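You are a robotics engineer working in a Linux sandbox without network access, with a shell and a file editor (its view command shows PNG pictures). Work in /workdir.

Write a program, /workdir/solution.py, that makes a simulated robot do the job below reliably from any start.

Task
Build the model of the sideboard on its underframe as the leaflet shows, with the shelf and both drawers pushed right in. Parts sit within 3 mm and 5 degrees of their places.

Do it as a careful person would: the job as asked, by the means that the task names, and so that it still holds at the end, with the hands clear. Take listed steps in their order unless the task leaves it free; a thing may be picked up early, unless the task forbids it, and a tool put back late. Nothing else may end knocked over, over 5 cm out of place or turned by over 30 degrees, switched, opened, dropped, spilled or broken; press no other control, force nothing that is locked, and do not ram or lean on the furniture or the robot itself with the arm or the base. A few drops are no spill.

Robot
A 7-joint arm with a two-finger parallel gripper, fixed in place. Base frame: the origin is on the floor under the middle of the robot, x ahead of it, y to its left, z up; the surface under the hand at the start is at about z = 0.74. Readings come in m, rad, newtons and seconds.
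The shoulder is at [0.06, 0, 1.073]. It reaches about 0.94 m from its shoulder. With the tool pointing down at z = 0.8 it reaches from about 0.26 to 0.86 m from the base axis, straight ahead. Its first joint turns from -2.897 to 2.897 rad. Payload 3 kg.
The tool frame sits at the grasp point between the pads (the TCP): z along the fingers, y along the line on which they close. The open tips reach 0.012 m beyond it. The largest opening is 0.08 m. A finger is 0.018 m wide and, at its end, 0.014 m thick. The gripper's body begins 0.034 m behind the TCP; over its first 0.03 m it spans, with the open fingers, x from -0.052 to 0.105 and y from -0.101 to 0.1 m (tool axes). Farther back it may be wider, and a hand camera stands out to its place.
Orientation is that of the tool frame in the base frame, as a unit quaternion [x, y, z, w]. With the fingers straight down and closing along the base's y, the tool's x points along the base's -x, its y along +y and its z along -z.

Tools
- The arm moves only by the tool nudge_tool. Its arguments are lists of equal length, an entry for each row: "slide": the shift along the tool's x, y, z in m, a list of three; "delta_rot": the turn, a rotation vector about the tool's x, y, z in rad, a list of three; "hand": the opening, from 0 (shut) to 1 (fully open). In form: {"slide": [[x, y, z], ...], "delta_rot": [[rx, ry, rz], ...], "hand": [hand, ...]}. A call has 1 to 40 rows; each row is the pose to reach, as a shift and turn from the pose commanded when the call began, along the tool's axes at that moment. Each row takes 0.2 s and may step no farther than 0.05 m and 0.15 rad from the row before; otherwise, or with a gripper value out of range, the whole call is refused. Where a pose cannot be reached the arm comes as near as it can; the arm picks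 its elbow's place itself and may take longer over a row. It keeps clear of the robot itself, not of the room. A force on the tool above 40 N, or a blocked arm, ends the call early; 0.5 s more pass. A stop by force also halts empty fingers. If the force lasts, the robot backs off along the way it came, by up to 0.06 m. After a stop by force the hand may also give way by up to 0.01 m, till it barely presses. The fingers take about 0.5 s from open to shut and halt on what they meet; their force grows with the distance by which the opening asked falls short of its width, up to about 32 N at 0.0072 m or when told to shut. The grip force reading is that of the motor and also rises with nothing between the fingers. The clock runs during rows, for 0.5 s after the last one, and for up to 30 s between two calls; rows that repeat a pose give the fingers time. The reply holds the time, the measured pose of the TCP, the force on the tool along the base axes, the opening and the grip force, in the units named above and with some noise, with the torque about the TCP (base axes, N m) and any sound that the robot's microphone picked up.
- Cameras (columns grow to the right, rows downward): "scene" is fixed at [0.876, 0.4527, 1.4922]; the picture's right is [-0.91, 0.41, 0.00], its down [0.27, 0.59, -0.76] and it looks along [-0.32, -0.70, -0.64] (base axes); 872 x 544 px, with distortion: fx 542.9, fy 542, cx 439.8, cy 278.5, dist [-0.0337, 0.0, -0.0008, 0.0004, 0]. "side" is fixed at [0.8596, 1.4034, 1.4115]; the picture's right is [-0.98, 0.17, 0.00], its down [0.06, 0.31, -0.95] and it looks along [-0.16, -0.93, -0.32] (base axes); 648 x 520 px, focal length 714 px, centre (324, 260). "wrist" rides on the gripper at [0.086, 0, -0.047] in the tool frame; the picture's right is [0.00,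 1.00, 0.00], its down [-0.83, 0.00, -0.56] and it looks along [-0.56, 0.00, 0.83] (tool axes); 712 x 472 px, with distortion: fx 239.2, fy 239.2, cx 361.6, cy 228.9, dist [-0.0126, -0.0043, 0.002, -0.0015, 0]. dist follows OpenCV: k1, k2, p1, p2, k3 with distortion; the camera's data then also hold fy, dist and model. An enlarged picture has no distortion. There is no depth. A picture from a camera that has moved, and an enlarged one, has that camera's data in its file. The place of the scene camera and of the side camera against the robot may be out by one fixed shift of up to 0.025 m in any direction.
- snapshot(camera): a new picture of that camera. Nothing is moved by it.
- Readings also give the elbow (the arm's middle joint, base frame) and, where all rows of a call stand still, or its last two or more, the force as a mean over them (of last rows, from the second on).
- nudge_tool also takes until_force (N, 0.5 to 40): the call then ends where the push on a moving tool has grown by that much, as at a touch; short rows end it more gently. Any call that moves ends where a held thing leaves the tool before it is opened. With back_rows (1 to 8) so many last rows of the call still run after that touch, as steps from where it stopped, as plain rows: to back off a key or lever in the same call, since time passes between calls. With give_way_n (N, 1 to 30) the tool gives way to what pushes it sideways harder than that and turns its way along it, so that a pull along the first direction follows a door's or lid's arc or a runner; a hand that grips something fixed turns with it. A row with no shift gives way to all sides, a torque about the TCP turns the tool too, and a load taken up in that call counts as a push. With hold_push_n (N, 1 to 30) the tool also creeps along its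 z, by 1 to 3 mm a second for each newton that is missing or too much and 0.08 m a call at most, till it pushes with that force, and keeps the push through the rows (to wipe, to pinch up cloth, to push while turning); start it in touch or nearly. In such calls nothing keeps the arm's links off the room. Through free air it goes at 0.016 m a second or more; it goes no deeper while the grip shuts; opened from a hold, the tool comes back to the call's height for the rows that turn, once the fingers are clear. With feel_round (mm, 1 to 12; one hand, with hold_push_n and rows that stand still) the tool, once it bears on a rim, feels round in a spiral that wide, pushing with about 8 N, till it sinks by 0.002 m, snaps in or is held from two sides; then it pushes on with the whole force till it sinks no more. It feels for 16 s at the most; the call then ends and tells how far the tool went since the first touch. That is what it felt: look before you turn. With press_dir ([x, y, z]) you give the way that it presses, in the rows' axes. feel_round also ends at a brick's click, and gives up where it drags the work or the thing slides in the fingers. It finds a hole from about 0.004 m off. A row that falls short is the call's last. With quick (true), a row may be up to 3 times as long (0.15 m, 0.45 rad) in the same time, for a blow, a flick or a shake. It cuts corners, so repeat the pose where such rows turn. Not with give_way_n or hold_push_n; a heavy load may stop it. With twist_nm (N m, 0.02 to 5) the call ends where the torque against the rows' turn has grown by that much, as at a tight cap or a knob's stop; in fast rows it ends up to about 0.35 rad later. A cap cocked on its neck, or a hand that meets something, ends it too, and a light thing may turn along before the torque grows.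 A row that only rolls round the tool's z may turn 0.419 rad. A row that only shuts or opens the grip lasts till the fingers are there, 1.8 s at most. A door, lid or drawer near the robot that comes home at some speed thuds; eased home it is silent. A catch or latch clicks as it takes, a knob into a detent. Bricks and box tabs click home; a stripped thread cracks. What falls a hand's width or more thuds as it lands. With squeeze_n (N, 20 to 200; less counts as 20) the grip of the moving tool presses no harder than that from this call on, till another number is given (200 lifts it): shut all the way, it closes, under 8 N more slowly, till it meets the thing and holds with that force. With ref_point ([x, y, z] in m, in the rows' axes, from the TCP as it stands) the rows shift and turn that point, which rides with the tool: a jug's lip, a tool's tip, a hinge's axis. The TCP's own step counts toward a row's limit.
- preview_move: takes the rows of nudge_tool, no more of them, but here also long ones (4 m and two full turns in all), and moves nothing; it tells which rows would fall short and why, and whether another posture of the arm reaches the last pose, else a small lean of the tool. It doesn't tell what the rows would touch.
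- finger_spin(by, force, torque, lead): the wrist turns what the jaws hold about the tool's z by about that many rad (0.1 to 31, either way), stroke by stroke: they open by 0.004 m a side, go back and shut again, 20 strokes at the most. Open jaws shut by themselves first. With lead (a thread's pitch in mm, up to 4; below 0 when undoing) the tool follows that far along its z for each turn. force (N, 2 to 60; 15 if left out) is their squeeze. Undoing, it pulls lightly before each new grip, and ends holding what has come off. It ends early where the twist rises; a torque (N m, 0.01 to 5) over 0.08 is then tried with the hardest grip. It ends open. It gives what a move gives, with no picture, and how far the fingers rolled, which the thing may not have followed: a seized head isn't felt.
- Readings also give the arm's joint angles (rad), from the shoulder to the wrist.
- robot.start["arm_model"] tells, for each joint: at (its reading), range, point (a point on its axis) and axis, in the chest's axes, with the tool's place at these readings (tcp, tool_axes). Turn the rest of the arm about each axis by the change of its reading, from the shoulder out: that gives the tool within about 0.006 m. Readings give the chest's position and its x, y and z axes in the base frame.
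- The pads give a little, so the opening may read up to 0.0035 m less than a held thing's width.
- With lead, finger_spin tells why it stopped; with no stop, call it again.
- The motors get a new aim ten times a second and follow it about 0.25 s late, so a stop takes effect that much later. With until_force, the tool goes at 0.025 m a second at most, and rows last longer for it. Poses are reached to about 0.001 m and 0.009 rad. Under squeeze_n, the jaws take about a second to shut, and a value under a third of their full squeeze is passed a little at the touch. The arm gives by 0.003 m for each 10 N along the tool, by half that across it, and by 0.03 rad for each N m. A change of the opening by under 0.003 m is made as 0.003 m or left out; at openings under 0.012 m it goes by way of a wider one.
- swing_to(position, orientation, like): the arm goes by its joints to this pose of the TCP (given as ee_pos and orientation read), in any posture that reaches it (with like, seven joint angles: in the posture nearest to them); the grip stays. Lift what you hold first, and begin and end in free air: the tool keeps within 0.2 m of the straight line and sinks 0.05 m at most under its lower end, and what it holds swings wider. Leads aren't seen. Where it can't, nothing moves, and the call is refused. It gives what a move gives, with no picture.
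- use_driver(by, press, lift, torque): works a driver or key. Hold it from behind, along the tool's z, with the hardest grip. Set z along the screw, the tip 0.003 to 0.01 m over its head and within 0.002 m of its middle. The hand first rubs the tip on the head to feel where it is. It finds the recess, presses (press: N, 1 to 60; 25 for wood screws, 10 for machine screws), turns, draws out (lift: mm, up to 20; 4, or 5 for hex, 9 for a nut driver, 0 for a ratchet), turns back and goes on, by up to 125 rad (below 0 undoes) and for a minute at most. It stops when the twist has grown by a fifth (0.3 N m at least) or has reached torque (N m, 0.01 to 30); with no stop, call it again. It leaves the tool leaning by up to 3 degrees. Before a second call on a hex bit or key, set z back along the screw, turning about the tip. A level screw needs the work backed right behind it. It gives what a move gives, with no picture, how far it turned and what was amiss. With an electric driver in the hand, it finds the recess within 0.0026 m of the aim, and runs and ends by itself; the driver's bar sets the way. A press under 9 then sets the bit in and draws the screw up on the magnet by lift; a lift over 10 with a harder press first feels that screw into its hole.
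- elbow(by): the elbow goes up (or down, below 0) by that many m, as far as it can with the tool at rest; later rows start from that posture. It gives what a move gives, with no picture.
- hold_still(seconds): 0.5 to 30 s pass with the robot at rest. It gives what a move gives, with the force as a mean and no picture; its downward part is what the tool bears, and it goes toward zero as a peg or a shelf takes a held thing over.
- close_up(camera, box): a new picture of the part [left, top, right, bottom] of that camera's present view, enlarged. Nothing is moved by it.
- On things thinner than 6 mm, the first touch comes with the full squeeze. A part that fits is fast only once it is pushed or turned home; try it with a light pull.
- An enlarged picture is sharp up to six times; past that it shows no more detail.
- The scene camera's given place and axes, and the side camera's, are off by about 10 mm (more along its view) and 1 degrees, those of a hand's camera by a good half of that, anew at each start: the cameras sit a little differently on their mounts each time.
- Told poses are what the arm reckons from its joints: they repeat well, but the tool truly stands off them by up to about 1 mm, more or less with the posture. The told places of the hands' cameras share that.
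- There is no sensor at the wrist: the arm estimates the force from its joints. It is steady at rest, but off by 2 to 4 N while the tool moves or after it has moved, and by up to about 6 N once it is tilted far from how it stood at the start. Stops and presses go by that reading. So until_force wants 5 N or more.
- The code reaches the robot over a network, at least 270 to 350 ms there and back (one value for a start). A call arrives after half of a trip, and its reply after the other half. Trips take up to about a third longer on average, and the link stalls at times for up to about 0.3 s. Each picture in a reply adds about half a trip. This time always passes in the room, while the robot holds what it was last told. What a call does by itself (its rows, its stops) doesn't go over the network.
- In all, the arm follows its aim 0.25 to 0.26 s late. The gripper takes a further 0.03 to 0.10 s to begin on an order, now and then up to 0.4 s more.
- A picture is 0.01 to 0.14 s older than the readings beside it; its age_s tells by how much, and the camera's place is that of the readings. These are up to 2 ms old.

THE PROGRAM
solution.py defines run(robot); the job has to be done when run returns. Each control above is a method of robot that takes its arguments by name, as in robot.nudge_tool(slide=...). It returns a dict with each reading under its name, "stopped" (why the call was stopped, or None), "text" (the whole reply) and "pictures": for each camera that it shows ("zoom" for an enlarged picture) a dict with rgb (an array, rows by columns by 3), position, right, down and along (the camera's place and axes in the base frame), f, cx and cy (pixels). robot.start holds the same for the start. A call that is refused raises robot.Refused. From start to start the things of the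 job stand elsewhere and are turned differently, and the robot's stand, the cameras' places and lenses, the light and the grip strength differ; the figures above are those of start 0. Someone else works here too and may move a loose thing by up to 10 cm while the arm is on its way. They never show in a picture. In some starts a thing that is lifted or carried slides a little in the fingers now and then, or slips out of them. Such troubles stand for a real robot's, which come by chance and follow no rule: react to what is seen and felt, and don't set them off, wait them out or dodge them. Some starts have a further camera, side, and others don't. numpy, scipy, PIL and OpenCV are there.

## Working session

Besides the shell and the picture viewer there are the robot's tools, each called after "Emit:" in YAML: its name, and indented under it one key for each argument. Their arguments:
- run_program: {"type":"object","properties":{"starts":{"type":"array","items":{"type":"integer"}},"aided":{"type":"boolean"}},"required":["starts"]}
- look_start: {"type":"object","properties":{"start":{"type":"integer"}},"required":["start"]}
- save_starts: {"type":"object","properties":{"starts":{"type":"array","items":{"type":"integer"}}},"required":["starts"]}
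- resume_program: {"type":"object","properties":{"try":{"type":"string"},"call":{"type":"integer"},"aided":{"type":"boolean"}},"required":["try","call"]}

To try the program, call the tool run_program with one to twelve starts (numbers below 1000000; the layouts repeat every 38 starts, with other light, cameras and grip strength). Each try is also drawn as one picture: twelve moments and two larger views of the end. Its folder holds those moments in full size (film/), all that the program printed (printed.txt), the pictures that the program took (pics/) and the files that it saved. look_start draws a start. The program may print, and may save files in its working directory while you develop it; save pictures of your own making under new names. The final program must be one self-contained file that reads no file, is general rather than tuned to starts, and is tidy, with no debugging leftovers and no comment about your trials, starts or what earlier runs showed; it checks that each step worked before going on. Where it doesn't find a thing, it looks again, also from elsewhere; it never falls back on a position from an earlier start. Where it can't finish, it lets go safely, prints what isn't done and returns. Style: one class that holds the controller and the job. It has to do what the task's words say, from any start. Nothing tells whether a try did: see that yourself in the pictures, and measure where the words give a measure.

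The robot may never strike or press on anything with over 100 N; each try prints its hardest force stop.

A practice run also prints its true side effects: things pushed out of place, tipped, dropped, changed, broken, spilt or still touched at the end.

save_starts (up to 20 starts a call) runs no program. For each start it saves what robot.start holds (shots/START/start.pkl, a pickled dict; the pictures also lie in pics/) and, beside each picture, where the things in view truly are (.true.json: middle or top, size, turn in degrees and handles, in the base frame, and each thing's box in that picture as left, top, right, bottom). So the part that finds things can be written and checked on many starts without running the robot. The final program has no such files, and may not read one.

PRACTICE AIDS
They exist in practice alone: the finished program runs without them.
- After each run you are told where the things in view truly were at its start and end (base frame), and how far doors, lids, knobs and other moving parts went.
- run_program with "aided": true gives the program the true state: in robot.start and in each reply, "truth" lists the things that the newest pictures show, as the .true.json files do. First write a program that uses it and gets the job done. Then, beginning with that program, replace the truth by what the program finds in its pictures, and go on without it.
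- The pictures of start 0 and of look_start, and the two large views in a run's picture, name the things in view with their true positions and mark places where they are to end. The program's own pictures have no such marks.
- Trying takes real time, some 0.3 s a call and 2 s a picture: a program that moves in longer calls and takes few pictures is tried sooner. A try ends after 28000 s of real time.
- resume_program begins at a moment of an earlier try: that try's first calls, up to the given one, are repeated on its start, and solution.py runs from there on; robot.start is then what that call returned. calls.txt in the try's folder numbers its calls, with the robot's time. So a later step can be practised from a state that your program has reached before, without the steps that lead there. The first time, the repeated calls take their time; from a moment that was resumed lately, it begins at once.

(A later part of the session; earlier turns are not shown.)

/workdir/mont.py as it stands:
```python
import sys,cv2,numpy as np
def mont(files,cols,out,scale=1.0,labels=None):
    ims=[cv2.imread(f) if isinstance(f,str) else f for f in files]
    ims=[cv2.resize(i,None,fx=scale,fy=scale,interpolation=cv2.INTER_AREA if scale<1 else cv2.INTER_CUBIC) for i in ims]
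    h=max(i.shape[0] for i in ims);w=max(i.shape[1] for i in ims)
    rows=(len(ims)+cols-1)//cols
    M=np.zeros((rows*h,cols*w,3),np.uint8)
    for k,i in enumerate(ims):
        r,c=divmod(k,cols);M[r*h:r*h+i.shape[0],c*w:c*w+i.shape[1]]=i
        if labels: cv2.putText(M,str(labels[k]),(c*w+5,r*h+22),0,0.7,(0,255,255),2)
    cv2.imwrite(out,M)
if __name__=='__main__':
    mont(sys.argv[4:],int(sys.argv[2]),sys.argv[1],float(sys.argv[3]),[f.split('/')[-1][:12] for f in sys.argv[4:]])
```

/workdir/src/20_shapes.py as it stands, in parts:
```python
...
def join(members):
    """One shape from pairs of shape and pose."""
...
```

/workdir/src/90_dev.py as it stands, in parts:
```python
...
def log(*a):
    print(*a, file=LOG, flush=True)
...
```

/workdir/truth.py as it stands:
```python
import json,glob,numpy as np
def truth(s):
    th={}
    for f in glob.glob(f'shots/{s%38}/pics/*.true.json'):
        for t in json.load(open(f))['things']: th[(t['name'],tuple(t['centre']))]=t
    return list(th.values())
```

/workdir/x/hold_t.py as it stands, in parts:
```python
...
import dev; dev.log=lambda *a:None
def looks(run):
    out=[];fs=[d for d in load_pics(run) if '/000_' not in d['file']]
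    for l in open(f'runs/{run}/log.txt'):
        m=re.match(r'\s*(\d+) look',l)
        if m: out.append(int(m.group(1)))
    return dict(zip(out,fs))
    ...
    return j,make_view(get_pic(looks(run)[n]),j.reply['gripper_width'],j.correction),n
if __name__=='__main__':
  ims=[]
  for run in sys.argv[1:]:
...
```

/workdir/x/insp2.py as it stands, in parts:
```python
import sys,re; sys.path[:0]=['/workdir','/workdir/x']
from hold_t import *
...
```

```bash
cd /workdir; sed -n 607,800p runs/044_start65/log.txt | cut -c1-230 | head -110
```

```text
CK 301 done 10 real 1331
STEP 10 back panel
MOUNT wide panel effort 2.65 polar [ 0.32  0.82  0.83 -0.89 -0.    0.01]
NOTE near effort 0.08 [0.00 29.30 85.00 | 1760.0 -1760.0 729.0] [ 0.35  0.8   0.83  2.23 -0.62 -0.48]
     plan cost 0.4 0 0
 303 t654 send n30  err [0.49 0.01 0.47 | -0.4 1.4 1.5] F[-1.74, -0.42, -0.19] q0.7,0.9,-0.3,1.4,-0.8,0.7,-1.5 w19.0  
 304 look f709 off [0.24 0.02 -0.29 | -1.4 -2.2 1.3]
     locate panel rack sup 0.85 n631 d [-3.82 0.50 -0.22 | -1.3 -5.7 0.1]
     measure wide panel sup 0.54 n116 d [-0.01 0.02 0.04 | -0.0 0.8 -0.6] doubt [0.08 0.2  0.18 1.99 0.94 1.56]
 305 t656 send n4  err [0.03 0.22 0.38 | 0.1 0.1 0.4] F[-1.6, -3.3, 0.6] q0.7,0.9,-0.3,1.4,-0.8,0.6,-1.4 w19.0  
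 306 t658 send n9 {'until_force': 9} err [0.23 -0.28 -0.15 | -0.1 -0.6 -0.2] F[-1.3, -1.7, 1.0] q0.7,1.0,-0.3,1.4,-0.8,0.6,-1.4 w19.0  
 307 t660 send n1  err [0.32 0.14 -0.04 | 1.2 -2.8 0.8] F[-0.95, -1.39, 1.13] q0.7,1.0,-0.3,1.4,-0.8,0.6,-1.4 w4.4  
 308 t662 send n6  err [0.32 -0.56 -0.14 | -0.1 -0.6 -0.1] F[-1.0, -0.1, 0.0] q0.7,0.9,-0.3,1.4,-0.8,0.6,-1.5 w4.4  
 309 look f239 off [0.23 -0.12 -0.24 | -1.4 -1.2 0.3]
     kept 0.89 w346 [0.13 -0.06 0.16 | 0.7 0.1 -0.7]
     middle 2.11 of 2.17
     hold sup 0.89 w345 d(tool) [0.13 2.17 0.16 | 0.7 0.1 -0.7] doubt [0.12 0.09 0.14 1.43 1.95 1.43]
     plan cost 0.5 0 0
 310 t666 send n9  err [-0.07 0.15 0.17 | 0.2 1.3 0.2] F[-1.83, -0.75, -0.84] q0.7,0.7,-0.5,1.8,-1.0,0.4,-1.3 w4.2  
 311 look f239 off [-0.20 -0.29 -0.20 | -1.6 -0.8 0.9]
     kept 0.41 w113 [-0.13 -0.06 -0.18 | -0.0 0.0 0.0]
     likeliest 0.0:0.41/113/2082 32.4:0.84/200/2170 11.1:0.74/179/2115 28.5:0.84/197/2167 13.7:0.73/175/2112 28.4:0.85/192/2162 29.8:0.85/203/2173 25.5:0.77/194/2164 29.6:0.85/203/2173 30.5:0.85/203/2173 38.0:0.85/226/2196
     middle 1.86 of 2.17
     hold sup 0.85 w225 d(tool) [-20.62 -0.00 19.33 | 0.4 173.7 -0.6] doubt [ 0.37  0.1   0.37  1.46 29.07  1.45]
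NOTE again wide panel [-20.62 -0.00 19.33 | 0.4 173.7 -0.6]
 312 t669 send n4  err [0.14 -0.47 -0.35 | 0.2 1.2 0.2] F[-2.4, -1.0, -0.2] q0.7,0.7,-0.5,1.8,-1.0,0.4,-1.3 w4.2  
 313 look f239 off [-0.27 -0.13 0.15 | -1.6 -1.0 1.5]
     kept 0.39 w188 [-0.12 -0.16 -0.16 | -0.2 0.0 0.2]
     likeliest 0.0:0.39/188/2055 15.0:0.53/346/2218 32.0:0.82/391/2265 22.2:0.82/406/2280 27.6:0.83/405/2279 13.5:0.73/344/2201 28.2:0.86/422/2296 29.6:0.86/424/2298 25.3:0.79/408/2280 25.4:0.82/433/2307 32.4:0.86/428/2302 35.5:0.
     middle 1.84 of 2.17
     hold sup 0.85 w459 d(tool) [-20.29 -0.00 18.92 | 0.7 138.5 -1.0] doubt [ 0.39  0.08  0.35  1.43 28.39  1.42]
NOTE   ... [-20.29 -0.00 18.92 | 0.7 138.5 -1.0]
     locate panel rack sup 0.78 n634 d [-0.77 -0.52 0.07 | 0.2 -2.1 2.4]
 314 t672 send n1  err [0.23 0.05 -0.09 | -2.7 0.5 1.1] F[-0.8, -1.9, 1.5] q0.6,0.6,-0.3,1.8,-0.8,0.5,-1.6 w4.2  
 315 t674 send n3 {'until_force': 9} err [-0.07 -0.05 -0.29 | -5.3 -1.4 0.1] F[-0.5, -1.4, 2.1] q0.6,0.7,-0.3,1.8,-0.8,0.4,-1.5 w4.2  
 316 t676 send n2  err [-0.07 -0.15 0.41 | -2.9 -0.1 0.6] F[-0.6, -1.3, 2.0] q0.6,0.7,-0.3,1.8,-0.8,0.4,-1.5 w4.2  
 317 t677 send n4  err [0.03 -0.25 0.21 | -2.9 -0.1 0.6] F[-1.8, -1.3, 1.9] q0.6,0.7,-0.3,1.8,-0.8,0.4,-1.5 w4.2  
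     TAP wide panel rim 22.0 at 0.0 0.0 left -2.7
 318 t680 send n11 {'until_force': 8} err [0.33 0.25 4.41 | -5.4 -4.0 -2.0] F[-3.7, -1.1, 7.9] q0.6,0.7,-0.3,1.8,-0.8,0.4,-1.5 w4.2  
     LEFT 4.8
 319 t682 send n1  err [0.33 0.05 4.51 | -5.4 -4.0 -2.0] F[-2.32, -1.75, 1.76] q0.6,0.7,-0.3,1.8,-0.8,0.4,-1.5 w19.0  
 320 t684 send n6  err [-0.17 -0.25 0.01 | 4.5 0.4 -0.9] F[-0.8, -0.5, -0.3] q0.6,0.6,-0.3,1.8,-0.8,0.5,-1.6 w19.0  
MOUNT wide panel effort 0.10 polar [ 0.23  0.73  0.83 -0.79  0.   -0.  ]
     plan cost 0.4 0 0
 322 t692 send n29  err [0.12 -0.62 0.29 | 0.7 -1.2 -0.0] F[-0.36, -1.2, 0.61] q0.5,0.8,-0.4,1.4,0.3,1.0,0.6 w14.0  
 323 look f572 off [-0.14 0.24 0.10 | 0.1 2.1 1.7]
     locate panel rack sup 0.75 n975 d [4.04 -0.67 -0.18 | 2.0 4.3 -0.1]
     measure wide panel sup 0.43 n108 d [-0.29 2.09 -0.01 | -0.2 1.3 -1.4] doubt [0.12 0.51 0.2  1.97 1.43 1.86]
 324 t694 send n3  err [0.15 -0.18 -0.04 | 3.2 -3.2 1.5] F[-0.7, -0.2, 2.2] q0.5,0.9,-0.4,1.4,0.3,1.0,0.6 w14.0  
 325 t697 send n10 {'until_force': 9} err [0.15 0.12 -0.29 | 3.2 -3.2 1.5] F[-0.5, -1.3, 1.3] q0.5,0.9,-0.4,1.3,0.4,0.9,0.6 w14.0  
 326 t698 send n1  err [0.04 -0.28 -0.08 | 3.0 -3.0 1.5] F[-0.41, -1.68, 1.32] q0.5,0.9,-0.4,1.3,0.4,0.9,0.6 w4.4  
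 327 t700 send n6  err [-0.46 -0.08 -0.18 | 3.0 -3.0 1.5] F[-0.1, -0.7, 0.8] q0.5,0.9,-0.4,1.4,0.4,1.0,0.6 w3.6  
 328 look f239 off [-0.14 -0.22 0.00 | 0.2 1.9 2.0]
     kept 0.54 w140 [0.19 -0.78 0.25 | -0.9 -1.3 -0.2]
     middle 1.39 of 2.16
     hold sup 0.54 w140 d(tool) [0.19 2.16 0.25 | -0.9 -1.3 -0.2] doubt [0.16 0.08 0.15 1.26 1.85 1.46]
     plan cost 0.2 0 0
 329 t706 send n14  err [-0.36 -0.40 0.14 | -4.6 2.6 -5.2] F[-1.7, -0.1, 1.4] q0.9,0.6,-0.4,1.5,0.2,1.1,0.9 w3.6 [120.28 26.73 161.12 | -3.6 4.7 1565.7] 
 330 look f239 off [-0.32 0.27 0.11 | -0.2 1.3 -0.0]
     kept 0.30 w-40 [0.01 -0.88 0.04 | 0.6 -0.4 -0.4]
     likeliest 0.0:0.30/-40/4404 12.1:0.44/14/4450
     middle 1.27 of 2.16
     hold sup 0.44 w13 d(tool) [4.54 -0.00 -4.59 | -0.1 65.8 -0.7] doubt [0.94 0.08 0.99 1.34 8.5  1.45]
NOTE again wide panel [4.54 -0.00 -4.59 | -0.1 65.8 -0.7]
 331 t708 send n4  err [0.38 0.25 -0.71 | -4.4 2.5 -3.0] F[0.7, -0.7, 0.3] q0.9,0.6,-0.4,1.5,0.2,1.1,0.9 w3.6 [110.94 27.50 173.12 | 48.2 56.2 1567.5] 
 332 look f239 off [-0.12 -0.19 0.07 | -0.5 2.0 1.6]
     kept 0.34 w-45 [0.07 1.31 0.02 | -1.6 0.1 0.6]
     likeliest 0.0:0.34/-45/4570 10.6:0.45/43/4623
     middle 1.31 of 2.16
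     hold sup 0.45 w43 d(tool) [1.92 -0.01 -1.44 | 0.2 91.5 -1.1] doubt [0.84 0.07 0.86 1.23 7.6  1.43]
NOTE   ... [1.92 -0.01 -1.44 | 0.2 91.5 -1.1]
     locate underframe sup 0.61 n1064 d [-0.99 -0.41 1.02 | -1.6 1.5 2.3]
 333 t711 send n1  err [-0.04 0.29 -0.42 | -3.2 -3.7 0.6] F[-0.8, -3.0, 1.9] q0.9,0.6,-0.4,1.6,0.2,1.0,0.9 w3.6 [120.69 37.90 157.56 | -4.9 -2.4 1571.4] 
LOST stopped in row 3: the held thing left the tool; the commanded pose is now the measured one
CK 334 lost real 1459
 335 t714 send n1  err [0.00 -0.10 0.00 | 0.0 0.0 0.0] F[0.19, -0.94, 2.36] q0.9,0.6,-0.4,1.6,0.2,1.0,0.9 w14.0  
 336 t716 send n5  err [-0.10 -0.10 -0.10 | 0.0 0.0 0.0] F[-1.6, -0.1, 1.4] q0.9,0.5,-0.4,1.5,0.1,1.1,0.9 w14.0  
     plan cost 0.2 0 0
 337 t720 send n15  err [0.22 -0.13 0.26 | 2.7 -0.9 -0.6] F[-0.86, -0.02, 0.47] q0.6,0.3,-0.2,1.7,0.1,1.1,-0.6 w14.0  
 338 look f239 off [-0.57 0.23 0.05 | -0.1 1.7 2.0]
     plan cost 0.1 0 0
 339 t724 send n11  err [-0.32 0.19 0.26 | -3.7 5.2 0.8] F[-1.2, -1.93, 1.57] q0.8,0.6,-0.2,1.3,0.1,1.2,-0.1 w14.0  
 340 look f239 off [-0.71 0.27 -0.00 | -1.9 -0.6 0.1]
     plan cost 0.1 0 0
 341 t728 send n11  err [-0.06 0.10 -0.37 | -0.3 2.0 0.8] F[1.17, -1.4, 0.52] q1.0,0.3,-0.2,1.7,0.1,1.1,0.4 w14.0  
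 342 look f239 off [-0.15 -0.03 -0.15 | -0.0 0.8 1.4]
NOTE seek wide panel 0.83 [491.58 458.39 779.28 | -31.2 68.2 1184.5] w552
MOUNT wide panel effort 5.81 polar [ 0.82  0.63  0.86 -1.2  -0.01  0.07]
NOTE near effort 4.60 [12.70 0.00 76.00 | -2902.5 0.0 1202.2] [ 0.82  0.65  0.85  3.51 -0.29  0.8 ]
NOTE drag [-0.    0.03  0.  ] [0.82 0.65 0.89 0.   0.   0.45] trouble 1.41 then 0.01
     plan cost 0.1 0 0
 343 t750 send n11  err [-0.00 -0.55 -0.20 | 1.7 -1.1 -2.3] F[-2.08, 0.28, -0.07] q0.9,0.7,-0.2,1.2,0.1,1.6,-0.0 w0.0  
 344 t752 send n4  err [0.10 -0.35 -0.70 | -0.9 -0.0 -2.1] F[-3.2, 0.3, -0.5] q0.9,0.8,-0.1,1.3,0.1,1.5,-0.0 w0.0  
 345 t755 send n10 {'until_force': 6} err [0.28 0.73 5.34 | 0.0 -1.8 -1.6] F[-1.6, -0.8, 1.1] q0.9,0.8,-0.1,1.3,0.1,1.5,-0.0 w0.0  stopped in row 9: the force on the tool changed by as much as was asked; the commanded pose now lie
       {'stopped in row 9': "the force on the tool changed by as much as was asked; the commanded pose now lies on the row's line, as far along as the tool got"}
 346 t757 send n7 {'hold_push_n': 6} err [-3.32 -4.04 -9.60 | -0.8 1.8 -0.2] F[-3.1, -1.2, 0.3] q0.9,0.9,-0.1,1.2,0.1,1.5,-0.0 w0.0  
 347 t759 send n6  err [0.30 -0.10 0.60 | 2.6 -1.0 -0.2] F[-2.6, 0.4, 0.5] q0.9,0.8,-0.1,1.1,0.1,1.7,-0.0 w0.0  
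     plan cost 0.5 0 0
 348 t762 send n11  err [-0.06 0.60 0.03 | -3.8 2.3 6.1] F[-0.55, -0.61, 2.2] q0.8,0.2,-0.1,2.0,0.0,1.0,-0.5 w80.1  
 349 look f239 off [-0.34 0.40 -0.13 | -2.0 -1.3 1.4]
     plan cost 0.0 0 0
 350 t766 send n11  err [-0.01 -0.35 0.33 | 0.2 4.5 1.6] F[-0.38, -1.21, 0.92] q0.9,0.5,-0.1,1.5,0.1,1.2,-0.0 w80.1  
 351 look f239 off [-0.41 0.21 -0.15 | -1.4 -0.4 0.2]
     plan cost 0.0 0 0
 352 t770 send n11  err [0.21 -0.27 -0.24 | -1.4 -2.5 1.7] F[0.75, -0.98, 0.54] q1.1,0.2,-0.1,2.0,0.0,1.0,0.5 w80.1  
 353 look f239 off [0.13 0.09 0.03 | -1.7 1.6 0.6]
NOTE seek wide panel 0.96 [492.88 440.03 779.24 | -4.8 -8.8 1175.5] w349
MOUNT wide panel effort 5.89 polar [ 0.79  0.62  0.86 -1.19 -0.01 -0.01]
NOTE near effort 3.97 [0.00 0.00 88.00 | -0.0 -2879.8 -0.0] [ 0.79  0.62  0.87  0.38 -0.1   0.24]
NOTE drag [0.03 0.07 0.  ] [ 0.79  0.61  0.89  0.52  0.   -0.45] trouble 1.43 then 0.01
```

```bash
cd /workdir; ls runs/044_start65 | head -50; ls runs/044_start65/pics | tail -30; cat dev.py | head -80; sed -n 1,96p src/90_dev.py
```

```text
calls.txt
ck0018.pkl
ck0036.pkl
ck0056.pkl
ck0073.pkl
ck0092.pkl
ck0111.pkl
ck0119.pkl
ck0160.pkl
ck0168.pkl
ck0234.pkl
ck0257.pkl
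ck0279.pkl
ck0301.pkl
ck0334.pkl
film
film.png
fit0020.jpg
fit0025.jpg
fit0027.jpg
fit0033.jpg
fit0036.jpg
fit0038.jpg
fit0043.jpg
fit0047.jpg
fit0053.jpg
fit0056.jpg
fit0058.jpg
fit0063.jpg
fit0065.jpg
fit0073.jpg
fit0075.jpg
fit0080.jpg
fit0084.jpg
fit0092.jpg
fit0094.jpg
fit0099.jpg
fit0103.jpg
fit0111.jpg
fit0113.jpg
fit0118.jpg
fit0129.jpg
fit0134.jpg
fit0136.jpg
fit0145.jpg
fit0150.jpg
fit0152.jpg
fit0160.jpg
fit0162.jpg
fit0167.jpg
373_wrist.json
373_wrist.png
375_wrist.json
375_wrist.png
381_wrist.json
381_wrist.png
383_wrist.json
383_wrist.png
385_wrist.json
385_wrist.png
393_wrist.json
393_wrist.png
395_wrist.json
395_wrist.png
397_wrist.json
397_wrist.png
405_wrist.json
405_wrist.png
407_wrist.json
407_wrist.png
409_wrist.json
409_wrist.png
411_wrist.json
411_wrist.png
413_wrist.json
413_wrist.png
416_wrist.json
416_wrist.png
418_zoom.json
418_zoom.png
import pickle,sys,glob,time,json
exec(compile(''.join(open(f).read() for f in sorted(glob.glob('/workdir/src/[0-8]*.py'))),'src','exec'))
log=print
from mont import mont
from truth import truth
np.set_printoptions(suppress=True,precision=2,linewidth=200)
def surveys():
    return {int(f.split('start')[1].split('/')[0]):f for f in sorted(glob.glob('runs/00[89]*/survey.pkl'))}
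def middle(s):
    sc=pickle.load(open(f'shots/{s%38}/start.pkl','rb'))['pictures']['scene']; q=sc['position']+sc['along']*(0.74-sc['position'][2])/sc['along'][2]
    return from_polar(np.arctan2(q[1],q[0]-.06),0.45,0)[:3,3]
def draw(v,items,scale=1,col=(0,255,0)):
    im=cv2.resize(v.image[...,::-1].clip(0,255).astype(np.uint8),None,fx=scale,fy=scale,interpolation=cv2.INTER_CUBIC)
    for sh,w,oth in items:
        for u in project(v,apply(w,sh.points[visible_edges(v,sh,w,oth)])):
            cv2.circle(im,tuple((((u+0.5)*scale-0.5)*16).astype(int)),12,col,-1,cv2.LINE_AA,4)
    return im
def load_pics(run):
    out=[]
    for f in sorted(glob.glob(f'runs/{run}/pics/*.json')):
        if 'true' in f: continue
        d=json.load(open(f)); d['file']=f[:-5]+'.png'; out.append(d)
    return out
def get_pic(d):
    p={k:(np.array(v) if isinstance(v,list) else v) for k,v in d.items()}; p['rgb']=cv2.imread(d['file'])[...,::-1]; return p
def job_at(f):
    j=Sideboard.__new__(Sideboard); vars(j).update(pickle.load(open(f,'rb'))); return j
def pv(a):
    return '[%s | %s]' % (' '.join('%.2f' % v for v in a[:3, 3] * 1e3), ' '.join('%.1f' % v for v in rotvec(a) * 1e3))
def view_at(run,n,j,opening):
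    f=glob.glob(f'runs/{run}/pics/{n:03d}_*.json'); f=[x for x in f if 'true' not in x and ('wrist' in x or 'zoom' in x)][0]
    d=json.load(open(f)); d['file']=f[:-5]+'.png'
    return make_view(get_pic(d),opening,j.correction)
def ck_of(run,label):
    n=[int(l.split()[1]) for l in open(f'runs/{run}/log.txt') if l.startswith('CK') and label+' real' in l][-1]
    return job_at(f'runs/{run}/ck{n:04d}.pkl')
import pickle, time, traceback, os
np.set_printoptions(suppress=True, precision=2, linewidth=200)
CAP = 900
LOG = open('log.txt', 'w')
def log(*a):
    print(*a, file=LOG, flush=True)
def pv(a):
    return '[%s | %s]' % (' '.join('%.2f' % v for v in a[:3, 3] * 1e3), ' '.join('%.1f' % v for v in rotvec(a) * 1e3))
class Spy:
    def __init__(s, robot, n): s.r = robot; s.n = n; s.start = robot.start; s.Refused = robot.Refused
    def __getattr__(s, name):
        def call(**kw):
            r = getattr(s.r, name)(**kw); s.n += 1
            if s.n > CAP: raise RuntimeError('cap')
            return r
        return call
def overlay(v, items, name):
    im = np.ascontiguousarray(v.image[..., ::-1].clip(0, 255).astype(np.uint8))
    for pts, col in items:
        for u in project(v, pts):
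            if abs(u).max() < 1e4: cv2.circle(im, tuple((u * 16).astype(int)), 10, col, -1, cv2.LINE_AA, 4)
    cv2.imwrite(name, im, [cv2.IMWRITE_JPEG_QUALITY, 90])
_fit = fit_pose
def fit_pose(views, shape, where, others, spread, expected=None):
    r = _fit(views, shape, where, others, spread, expected)
    if len(views) == 1 and r.count and hasattr(views[0], 'marks'):
        views[0].marks.append((apply(r.pose, shape.points[r.detail[0][0][1]]), [(0, 255, 0), (255, 0, 255), (0, 255, 255), (255, 255, 0)][len(views[0].marks) % 4]))
    return r
class Dev(Sideboard):
    last = None; resumed = False
    def survey(s):
        if s.model is None: super().survey(); s.ck('surveyed')
    def flush(s):
        if s.last is not None and s.last.marks: overlay(s.last, s.last.marks, 'fit%04d.jpg' % s.last.n)
    def look(s, points=None):
        s.flush(); v = super().look(points); v.marks = []; v.n = s.robot.n; s.last = v
        log('%4d look f%.0f off %s' % (s.robot.n, v.fx, pv(inv(s.tool()) @ v.tool)))
        return v
    def send(s, rows, free=True, **o):
        if not rows: return True
        g = rows[-1]; r = super().send(rows, free, **o); p = s.reply
        rel = pv(inv(s.model.pose) @ s.tool() @ s.hold) if s.held and norm((s.tool() - s.model.pose)[:2, 3]) < 0.25 else ''
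        e = s.tool(); F = p.get('mean force', p['force'])
        log('%4d t%.0f send n%d %s err %s F%s q%s w%.1f %s %s' % (s.robot.n, p['time'], len(rows), o or '', pv(pose(e[:3, 3] - g[:3, 3], e[:3, :3] @ g[:3, :3].T)), list(F), ','.join('%.1f' % v for v in p['joint angles']), p['gripper_width'] * 1e3, rel, p['stopped'] or ('' if r else 'MISS')))
        extra = [k for k in p if k not in KEYS]
        if extra: log('      ', {k: p[k] for k in extra})
        return r
    def measure(s, views, thing, *a, **k):
        r = super().measure(views, thing, *a, **k)
        log('     measure %s%s sup %.2f n%d d %s doubt %s' % (thing.kind, '', r.support, r.count, pv(inv(thing.pose) @ r.pose), r.doubt * 1e3))
        return r
    def measure_hold(s, view, *a, **k):
        h = s.hold; r = super().measure_hold(view, *a, **k)
        log('     hold sup %.2f w%d d(tool) %s doubt %s' % (r.support, r.worth, pv(s.hold @ inv(h)), r.doubt * 1e3))
        return r
    def ck(s, label=''):
        d = {k: v for k, v in vars(s).items() if k not in ('robot', 'last')}
        d['reply'] = {k: v for k, v in s.reply.items() if k != 'pictures'}
        d['lens'] = SimpleNamespace(**{**vars(s.lens), 'image': np.zeros((472, 712, 1), np.uint8)})
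        pickle.dump(d, open('ck%04d.pkl' % s.robot.n, 'wb')); log('CK', s.robot.n, label, 'real %.0f' % (time.time() - T0))
    def ext(s, P, size, cam='scene'):
        pic = s.fixed.get(cam)
        if pic is None: return
        d = np.array(P) - pic['position']; z = d @ pic['along']; u = pic['f'] * d @ pic['right'] / z + pic['cx']; v = pic['f'] * d @ pic['down'] / z + pic['cy']; w = pic['f'] * size / z
        try: s.robot.close_up(camera=cam, box=[int(max(0, u - w)), int(max(0, v - w * .62)), int(min(u + w, 2 * pic['cx'] - 20)), int(min(v + w * .62, 2 * pic['cy'] - 20))])
        except s.robot.Refused as e: log('ext refused', e)
KEYS = {'stops so far', 'stopped', 'text', 'time', 'ee_pos', 'orientation', 'force', 'torque', 'gripper_width', 'finger_force', 'joint angles', 'elbow', 'chest position', 'chest axes', 'pictures', 'mean force', 'truth', "joints allow a turn about the tool's z of"}
T0 = time.time()
def old_middles(f):
    import re
    ys, cur = [0.0], 0
    for l in open(os.path.dirname(f) + '/log.txt'):
        if l.startswith('STEP 15'): break
        if l.startswith('MOUNT'): cur = 0
        m = re.search(r'hold sup ([\d.]+).*d\(tool\) \[([^|]*)\|', l)
        if m: cur += float(m.group(2).split()[1]) * MM; ys.append(cur)
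    return ys
def run(robot):
    if robot.start['time'] > 1:
        import glob
        cks = [(f, pickle.load(open(f, 'rb'))) for f in sorted(glob.glob('/workdir/runs/*/ck*.pkl'), reverse=True)]
        f, d = min(cks, key=lambda c: norm(np.subtract(c[1]['reply']['ee_pos'], robot.start['ee_pos'])) + 1e-4 * abs(c[1]['reply']['time'] - robot.start['time']))
        log('resumed', f)
        job = Dev.__new__(Dev); vars(job).update(d); job.robot = Spy(robot, int(f[-8:-4])); job.resumed = True
        job.arm = make_arm(pickle.load(open('/workdir/shots/0/start.pkl', 'rb'))) if not hasattr(job, 'arm') else job.arm
        for t in job.things: t.handled = getattr(t, 'handled', False); t.faint = getattr(t, 'faint', False)
        job.middles = getattr(job, 'middles', None) or old_middles(f)
        job.failed_grips = getattr(job, 'failed_grips', []); job.lens.ignored = None
        if job.ground.shape[-1] == 2: job.ground = depth_map(job.ground[:, 0])
    else:
        job = Dev(Spy(robot, 0)); job.fixed = {k: {a: b for a, b in p.items() if a != 'rgb'} for k, p in robot.start['pictures'].items()}
    try:
        main(job)
    except Exception:
        log(traceback.format_exc()); print(traceback.format_exc()[-600:])
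    job.flush(); log('END real %.0f' % (time.time() - T0))
```

```bash
cd /workdir; cat x/hold_t.py | head -20; cat > /tmp/v65.py <<'E'
import sys; sys.path[:0]=['/workdir','/workdir/x']
from dev import *
src=open('/workdir/x/hold_t.py').read()
import re
ns={}
exec(src[src.index('def looks'):src.index('\n\n',src.index('def looks')) if '\n\n' in src[src.index('def looks'):] else None].split('\nif __name')[0], globals())
L=looks('044_start65')
ims=[]
for n in (311,323,328,330,340,342,353,362):
    im=cv2.imread(L[n]['file']); cv2.putText(im,str(n),(10,30),0,1,(0,0,255),2); ims.append(cv2.resize(im,(712,472)))
cv2.imwrite('/tmp/a.png',np.vstack([np.hstack(ims[k:k+2]) for k in range(0,8,2)]))
E
python3 /tmp/v65.py
```

```text
import sys,re; sys.path.insert(0,'/workdir')
from dev import *
import dev; dev.log=lambda *a:None
def looks(run):
    out=[];fs=[d for d in load_pics(run) if '/000_' not in d['file']]
    for l in open(f'runs/{run}/log.txt'):
        m=re.match(r'\s*(\d+) look',l)
        if m: out.append(int(m.group(1)))
    return dict(zip(out,fs))
def middles(run):
    ys=[];cur=None
    for l in open(f'runs/{run}/log.txt'):
        if l.startswith('STEP 15'): break
        if l.startswith('MOUNT'): cur=0
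        m=re.search(r'hold sup ([\d.]+).*d\(tool\) \[([^|]*)\|',l)
        if m: cur+=float(m.group(2).split()[1])*MM; ys.append(cur)
    return ys
def shelf_case(run):
    n=[int(l.split()[1]) for l in open(f'runs/{run}/log.txt') if l.startswith('CK') and 'shelf level' in l][0]
    j=job_at(f'runs/{run}/ck{n:04d}.pkl'); j.middles=middles(run)
```

View /tmp/a.png

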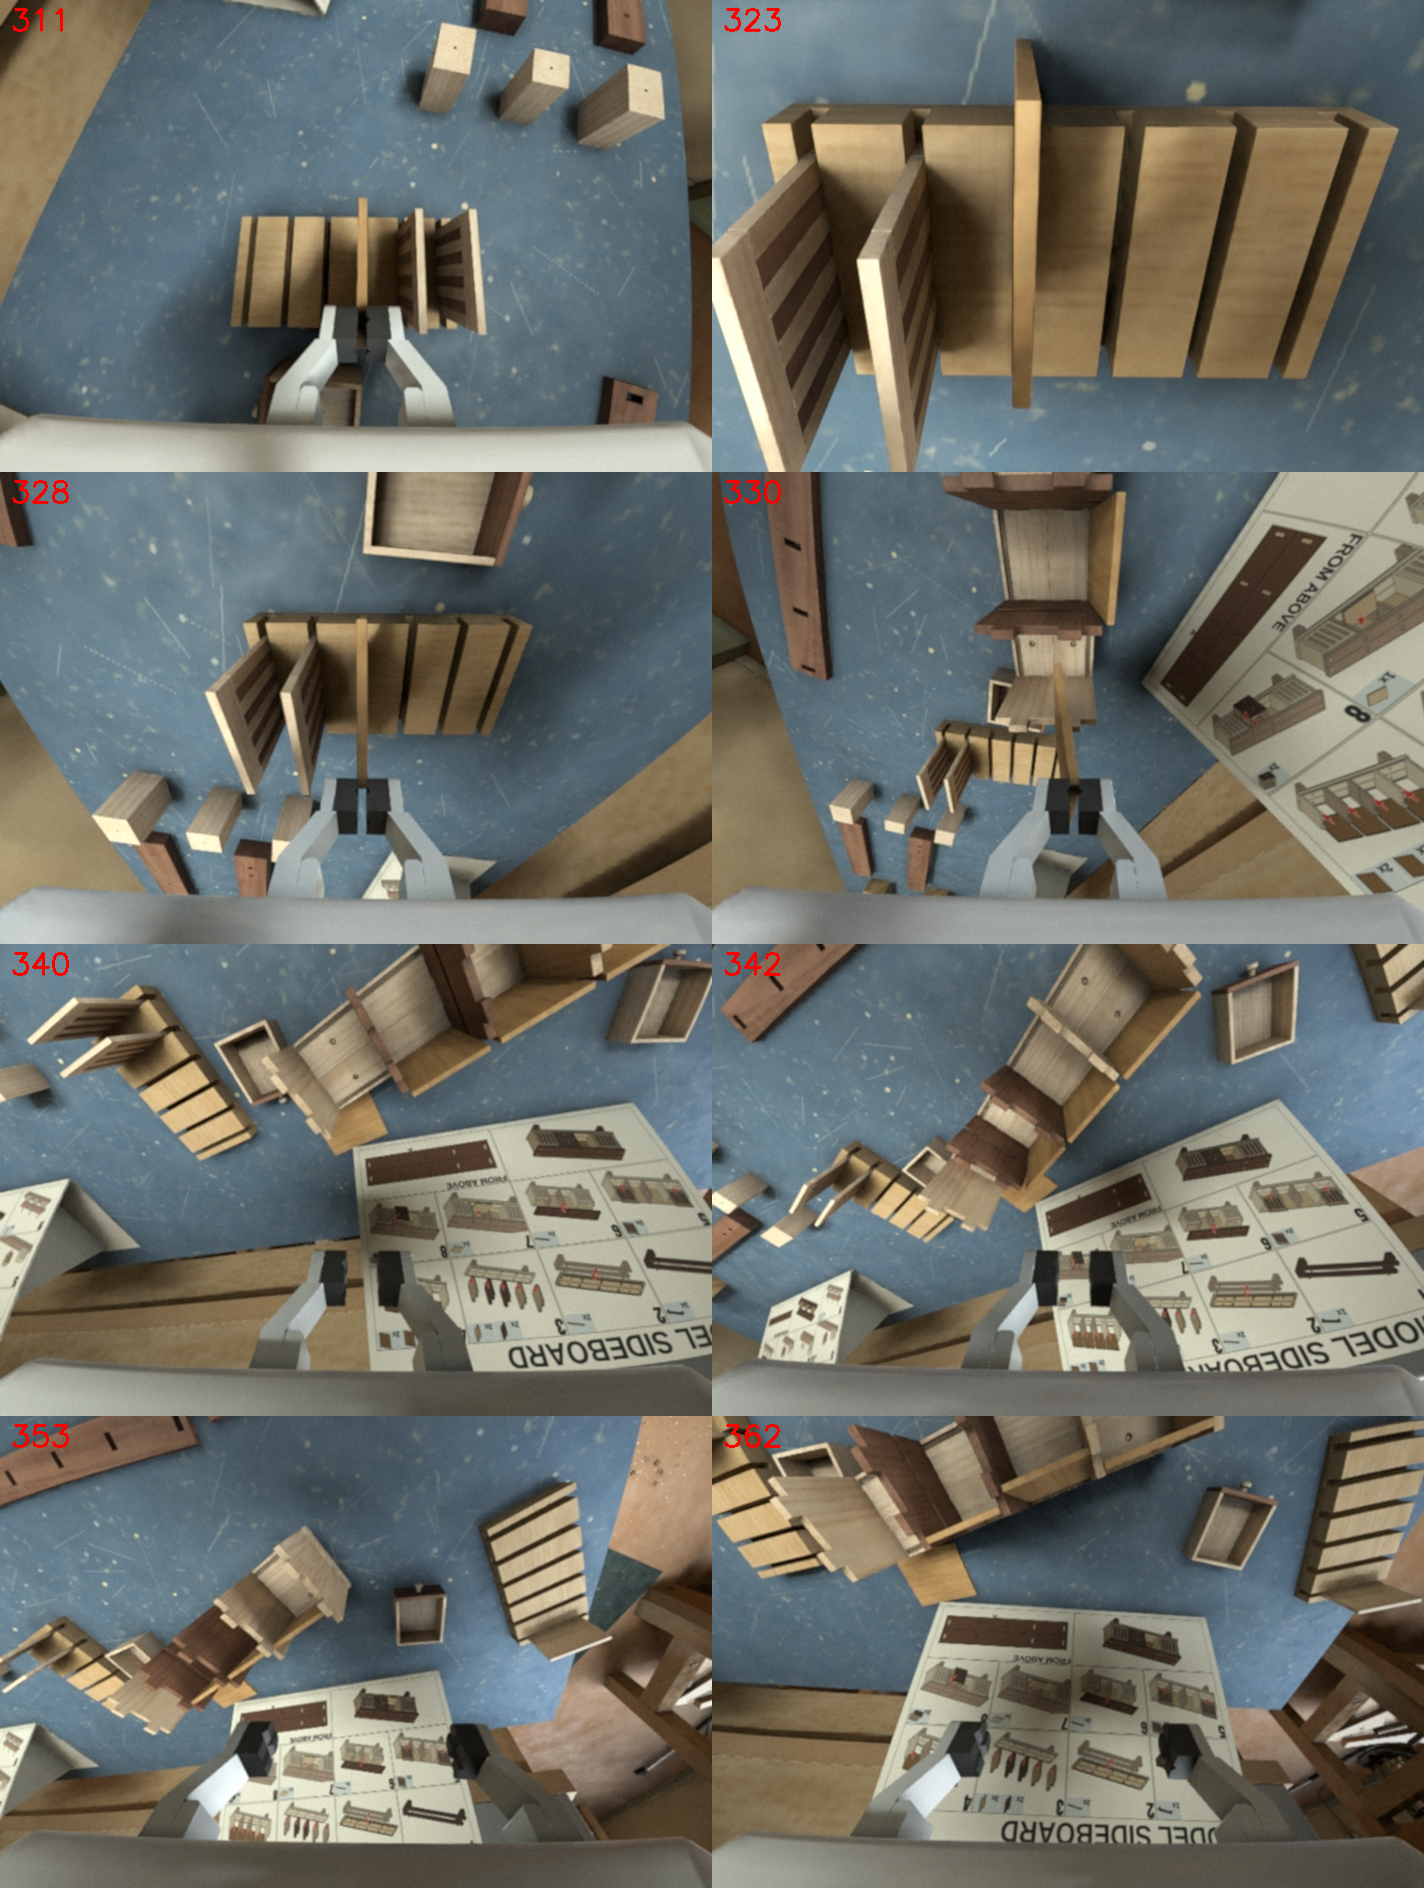

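```bash
cd /workdir; cat src/30_vision.py | sed -n 60,180p; cat > /tmp/hs.py <<'E'
import re,glob,collections,numpy as np
D=collections.defaultdict(list)
for f in sorted(glob.glob('/workdir/runs/04[04]_*/log.txt')+glob.glob('/workdir/runs/037_*/log.txt')):
    kind=None
    L=open(f).read().split('\n')
    for i,l in enumerate(L):
        if l.startswith('MOUNT'): kind=' '.join(l.split(' effort')[0].split()[1:]); first=True
        m=re.search(r'hold sup ([\d.]+) w(-?\d+)',l)
        if m: D[kind,first].append((float(m.group(1)),int(m.group(2)),f.split('/')[-2],i)); first=False
        m=re.search(r'measure (.*) sup ([\d.]+) n(\d+)',l)
        if m and first and kind: D['M '+kind,0].append((float(m.group(2)),int(m.group(3)),f.split('/')[-2],i))
for k in sorted(D):
    v=sorted(D[k]); s=np.array([x[0] for x in v])
    print(k,len(v),np.percentile(s,[2,10,50]).round(2),v[:4])
E
python3 /tmp/hs.py
```

```text
def edge_profiles(view, shape, where, index, reach, taps):
    """Edge strength across each edge point, and how its pixel offset follows the pose.

    The pose changes by a shift and a turn along the shape's own axes.
    """
    points, along = shape.points[index], shape.along[index]
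    probes = np.stack([points, points + MM * along] + [points + MM * e for e in np.eye(3)])
    pixels = project(view, apply(where, probes))
    tangent = pixels[1] - pixels[0]
    normal = tangent[:, ::-1] * (1, -1) / (norm(tangent)[:, None] + 1e-9)
    slope = np.einsum("knj,nj->nk", pixels[2:] - pixels[0], normal) / MM
    jacobian = np.hstack([slope, np.cross(points, slope)])
    step = np.maximum(reach(jacobian) / taps, 0.6)
    across = np.arange(-taps - 2, taps + 3)[None, None, :, None] * (step[:, None] * normal)[:, None, None]
    lengthwise = np.linspace(-0.8, 0.8, 5)[None, :, None, None] * tangent[:, None, None]
    colour = sample(view.image, pixels[0][:, None, None] + lengthwise + across).mean(1)
    level = cv2.blur(colour.mean(2), (7, 1))[:, 1:-1]
    strength = norm(colour[:, 2:] - colour[:, :-2]) / (level + 25)
    strength *= (norm(tangent) > 0.35 * norm(slope) * MM)[:, None]
    return strength, jacobian, step


def edge_peaks(strength):
    """Clearness (0 to 1) and exact place of each peak of the profiles."""
    left, mid, right = strength[:, :-2], strength[:, 1:-1], strength[:, 2:]
    peak = (mid > left) & (mid >= right)
    clear = peak * mid ** 2 / (mid ** 2 + EDGE_CONTRAST ** 2)
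    place = np.where(peak, 0.5 * (right - left) / np.maximum(2 * mid - left - right, 1e-9), 0)
    return clear, place + np.arange(mid.shape[1]) - mid.shape[1] // 2


def search_pose(views, shape, where, others, ranges, cells=6):
    """The pose on a grid of the given half ranges whose edges the pictures support best."""
    ranges = np.asarray(ranges, float)
    axes = [np.linspace(-r, r, 2 * cells + 1) if r else [0.0] for r in ranges]
    grid = np.array(list(itertools.product(*axes)))
    score = np.zeros(len(grid))
    taps = 4 * cells
    for view in views:
        index = visible_edges(view, shape, where, others)
        index = index[::1 + len(index) // 400]
        if not len(index):
            continue
        strength, jacobian, step = edge_profiles(view, shape, where, index, lambda j: np.abs(j) @ ranges, taps)
        clear = edge_peaks(strength)[0].astype(np.float32)
        clear = cv2.GaussianBlur(cv2.dilate(clear, np.ones((1, 3))), (5, 1), 1.0)
        place = np.rint((jacobian / step[:, None]) @ grid.T).astype(int) + taps
        score += shape.weight[index] @ np.take_along_axis(clear, np.clip(place, 0, 2 * taps), 1)
    score *= 1 - 0.01 * ((grid / np.maximum(ranges, 1e-9)) ** 2).sum(1)
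    best = grid[np.argmax(score)]
    return where @ pose(best[:3], best[3:])


def drawn(view, shape, where, index, thickness):
    """A picture of these edge points of a shape."""
    ends = shape.points[index, None] + 2 * MM * np.array([[-1], [1]]) * shape.along[index, None]
    canvas = np.zeros(view.image.shape[:2], np.uint8)
    return cv2.polylines(canvas, list(np.rint(project(view, apply(where, ends))).astype(np.int32)), False, 1, thickness)


def edge_length(view, shape, where, index):
    """How many pixels these edge points cover; edges that fall together count once."""
    return drawn(view, shape, where, index, 2).sum() / 3


def fit_pose(views, shape, where, others, spread, expected=None):
    """Refine a pose till the shape's edges lie on those in the pictures.

    spread is how far each freedom is likely to be from the expected pose. The result tells the pose,
    the share of edges that were met (support) and their length less half of the rest's (worth).
    """
    spread = np.maximum(spread, 1e-7)
    expected = where if expected is None else expected
    seen = [(view, visible_edges(view, shape, where, others)) for view in views]
    seen = [(view, index) for view, index in seen if len(index)]
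    result = SimpleNamespace(pose=where, support=0.0, worth=0.0, count=0, doubt=spread)
    if not seen:
        return result
    weight = np.concatenate([shape.weight[index] for _, index in seen])
    for width in (3.0, 2.0, 1.3, 1.0):
        parts = [edge_profiles(view, shape, where, index, lambda j: np.full(len(j), 7.0), 7) for view, index in seen]
        strength, jacobian, _ = (np.concatenate(p) for p in zip(*parts))
        clear, place = edge_peaks(strength)
        off = inv(expected) @ where
        off = np.r_[off[:3, 3], rotvec(off)]
        change = np.zeros(6)
        rows = np.arange(len(clear))
        for _ in range(4):
            miss = place - (jacobian @ change)[:, None]
            trust = clear * np.exp(-0.5 * (miss / width) ** 2)
            pick = trust.argmax(1)
            trust = trust[rows, pick] * weight / PIXEL_NOISE ** 2
            normal = (jacobian.T * trust) @ jacobian + np.diag(spread ** -2.0)
            change = np.linalg.solve(normal, jacobian.T @ (trust * place[rows, pick]) - off / spread ** 2)
        where = where @ pose(change[:3], change[3:])
    met = clear[rows, pick] * (np.abs(miss[rows, pick]) < 1.2)
    result.pose, result.count = where, len(met)
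    result.support = float(met @ weight / weight.sum())
    result.worth = sum(edge_length(view, shape, where, index[part > 0.5]) - 0.5 * edge_length(view, shape, where, index[part <= 0.5])
                       for (view, index), part in zip(seen, np.split(met, np.cumsum([len(index) for _, index in seen]))))
    result.doubt = np.sqrt(np.diag(np.linalg.inv(normal)))
    result.detail = (seen, place[rows, pick], jacobian, trust)  #DEV
    return result


def settle(views, shape, where, others):
    """Fit all six freedoms of a shape, from a rough guess of its pose."""
    middle = pose(shape.points.mean(0))
    shape, where = join([(shape, inv(middle))]), where @ middle
    ranges = np.r_[1, 1, 1, 1 / np.array([norm(np.delete(shape.points, k, 1)).max() for k in range(3)])]
    for way in (9 * MM, 5 * MM, 3 * MM):
        for freedoms in ((0, 0, 1, 1, 1, 0), (1, 1, 0, 0, 0, 1)):
            where = search_pose(views, shape, where, others, way * ranges * freedoms, 5)
    for _ in range(2):
        fit = fit_pose(views, shape, where, others, 2 * MM * ranges)
        where = fit.pose
    fit.pose = where @ inv(middle)
    return fit

('M door', 0) 72 [0.49 0.55 0.64] [(0.48, 89, '040_start60', 782), (0.48, 90, '040_start60', 724), (0.5, 89, '037_start71', 488), (0.51, 89, '040_start58', 624)]
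('M grooved upright', 0) 78 [0.49 0.59 0.67] [(0.32, 170, '037_start77', 436), (0.46, 248, '044_start68', 174), (0.52, 161, '040_start50', 141), (0.54, 155, '040_start50', 106)]
('M narrow panel', 0) 81 [0.55 0.57 0.68] [(0.49, 110, '037_start57', 338), (0.54, 92, '040_start60', 565), (0.55, 126, '040_start58', 513), (0.55, 126, '044_start48', 380)]
('M shelf', 0) 51 [0.14 0.37 0.51] [(0.08, 64, '040_start50', 989), (0.14, 76, '040_start50', 963), (0.26, 79, '044_start68', 1084), (0.28, 78, '040_start50', 888)]
('M top board', 0) 315 [0.   0.6  0.91] [(0.0, 0, '037_start45', 639), (0.0, 0, '037_start45', 641), (0.0, 0, '037_start45', 644), (0.0, 0, '040_start44', 1110)]
('M upright', 0) 135 [0.54 0.6  0.67] [(0.52, 200, '040_start62', 335), (0.53, 244, '044_start48', 187), (0.54, 154, '040_start60', 248), (0.54, 242, '044_start48', 259)]
('M wide panel', 0) 96 [0.47 0.55 0.64] [(0.43, 108, '044_start65', 653), (0.45, 129, '040_start44', 751), (0.47, 126, '037_start57', 619), (0.49, 92, '040_start58', 358)]
('bottom board', False) 158 [0.62 0.76 0.87] [(0.59, 1655, '037_start77', 190), (0.59, 1887, '037_start77', 47), (0.62, 1771, '037_start77', 260), (0.62, 1903, '037_start77', 90)]
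('bottom board', True) 78 [0.67 0.8  0.88] [(0.6, 1881, '037_start77', 42), (0.61, 1541, '037_start77', 185), (0.73, 2437, '044_start48', 41), (0.77, 2284, '037_start43', 40)]
('door', False) 77 [0.71 0.77 0.86] [(0.7, 463, '044_start74', 543), (0.71, 317, '040_start50', 449), (0.71, 371, '044_start48', 480), (0.72, 363, '044_start64', 578)]
('door', True) 79 [0.77 0.81 0.88] [(0.75, 387, '044_start68', 794), (0.76, 1054, '044_start76', 598), (0.77, 336, '037_start59', 602), (0.77, 428, '044_start48', 474)]
('drawer', False) 343 [0.65 0.7  0.79] [(0.56, 460, '040_start44', 1344), (0.57, 375, '044_start66', 838), (0.6, 420, '044_start79', 926), (0.63, 520, '044_start74', 987)]
('drawer', True) 116 [0.68 0.74 0.83] [(0.66, 434, '040_start56', 800), (0.67, 561, '044_start72', 961), (0.68, 593, '044_start48', 792), (0.68, 746, '044_start70', 1274)]
('grooved upright', False) 86 [0.7  0.74 0.82] [(0.66, 407, '044_start48', 165), (0.69, 555, '040_start58', 234), (0.7, 574, '040_start60', 120), (0.71, 509, '037_start45', 124)]
('grooved upright', True) 78 [0.71 0.74 0.81] [(0.69, 592, '037_start57', 155), (0.71, 449, '040_start50', 148), (0.71, 515, '037_start53', 193), (0.71, 649, '037_start57', 121)]
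('narrow panel', False) 90 [0.7  0.8  0.89] [(0.69, 260, '044_start48', 395), (0.69, 364, '044_start48', 352), (0.7, 393, '037_start57', 355), (0.75, 392, '044_start75', 394)]
('narrow panel', True) 84 [0.78 0.84 0.89] [(0.75, 418, '044_start48', 345), (0.78, 316, '040_start46', 544), (0.78, 388, '037_start45', 376), (0.78, 438, '044_start48', 388)]
('shelf', False) 216 [0.62 0.69 0.81] [(0.54, 277, '044_start74', 759), (0.58, 176, '040_start50', 711), (0.59, 188, '040_start50', 705), (0.61, 187, '040_start50', 723)]
('shelf', True) 43 [0.68 0.78 0.88] [(0.46, 39, '044_start68', 1063), (0.72, 375, '040_start50', 1178), (0.72, 784, '040_start46', 876), (0.76, 447, '040_start50', 622)]
('top board', False) 159 [0.73 0.79 0.89] [(0.68, 999, '037_start59', 708), (0.71, 1088, '037_start59', 742), (0.72, 1011, '037_start57', 883), (0.73, 1066, '037_start59', 725)]
('top board', True) 73 [0.75 0.83 0.89] [(0.73, 976, '037_start55', 670), (0.74, 1126, '044_start76', 776), (0.77, 901, '040_start58', 816), (0.79, 1447, '037_start45', 548)]
('upright', False) 139 [0.67 0.72 0.81] [(0.6, 440, '040_start62', 347), (0.62, 673, '044_start65', 457), (0.65, 383, '044_start74', 235), (0.68, 487, '044_start48', 237)]
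('upright', True) 139 [0.67 0.7  0.79] [(0.62, 425, '037_start57', 189), (0.64, 238, '044_start65', 251), (0.65, 609, '044_start76', 326), (0.67, 264, '037_start55', 290)]
('wide panel', False) 105 [0.62 0.76 0.85] [(0.44, 13, '044_start65', 668), (0.45, 43, '044_start65', 675), (0.62, 224, '040_start58', 386), (0.64, 220, '040_start58', 401)]
('wide panel', True) 102 [0.66 0.78 0.88] [(0.54, 140, '044_start65', 661), (0.64, 383, '037_start57', 630), (0.66, 215, '040_start58', 365), (0.73, 470, '040_start61', 450)]
```

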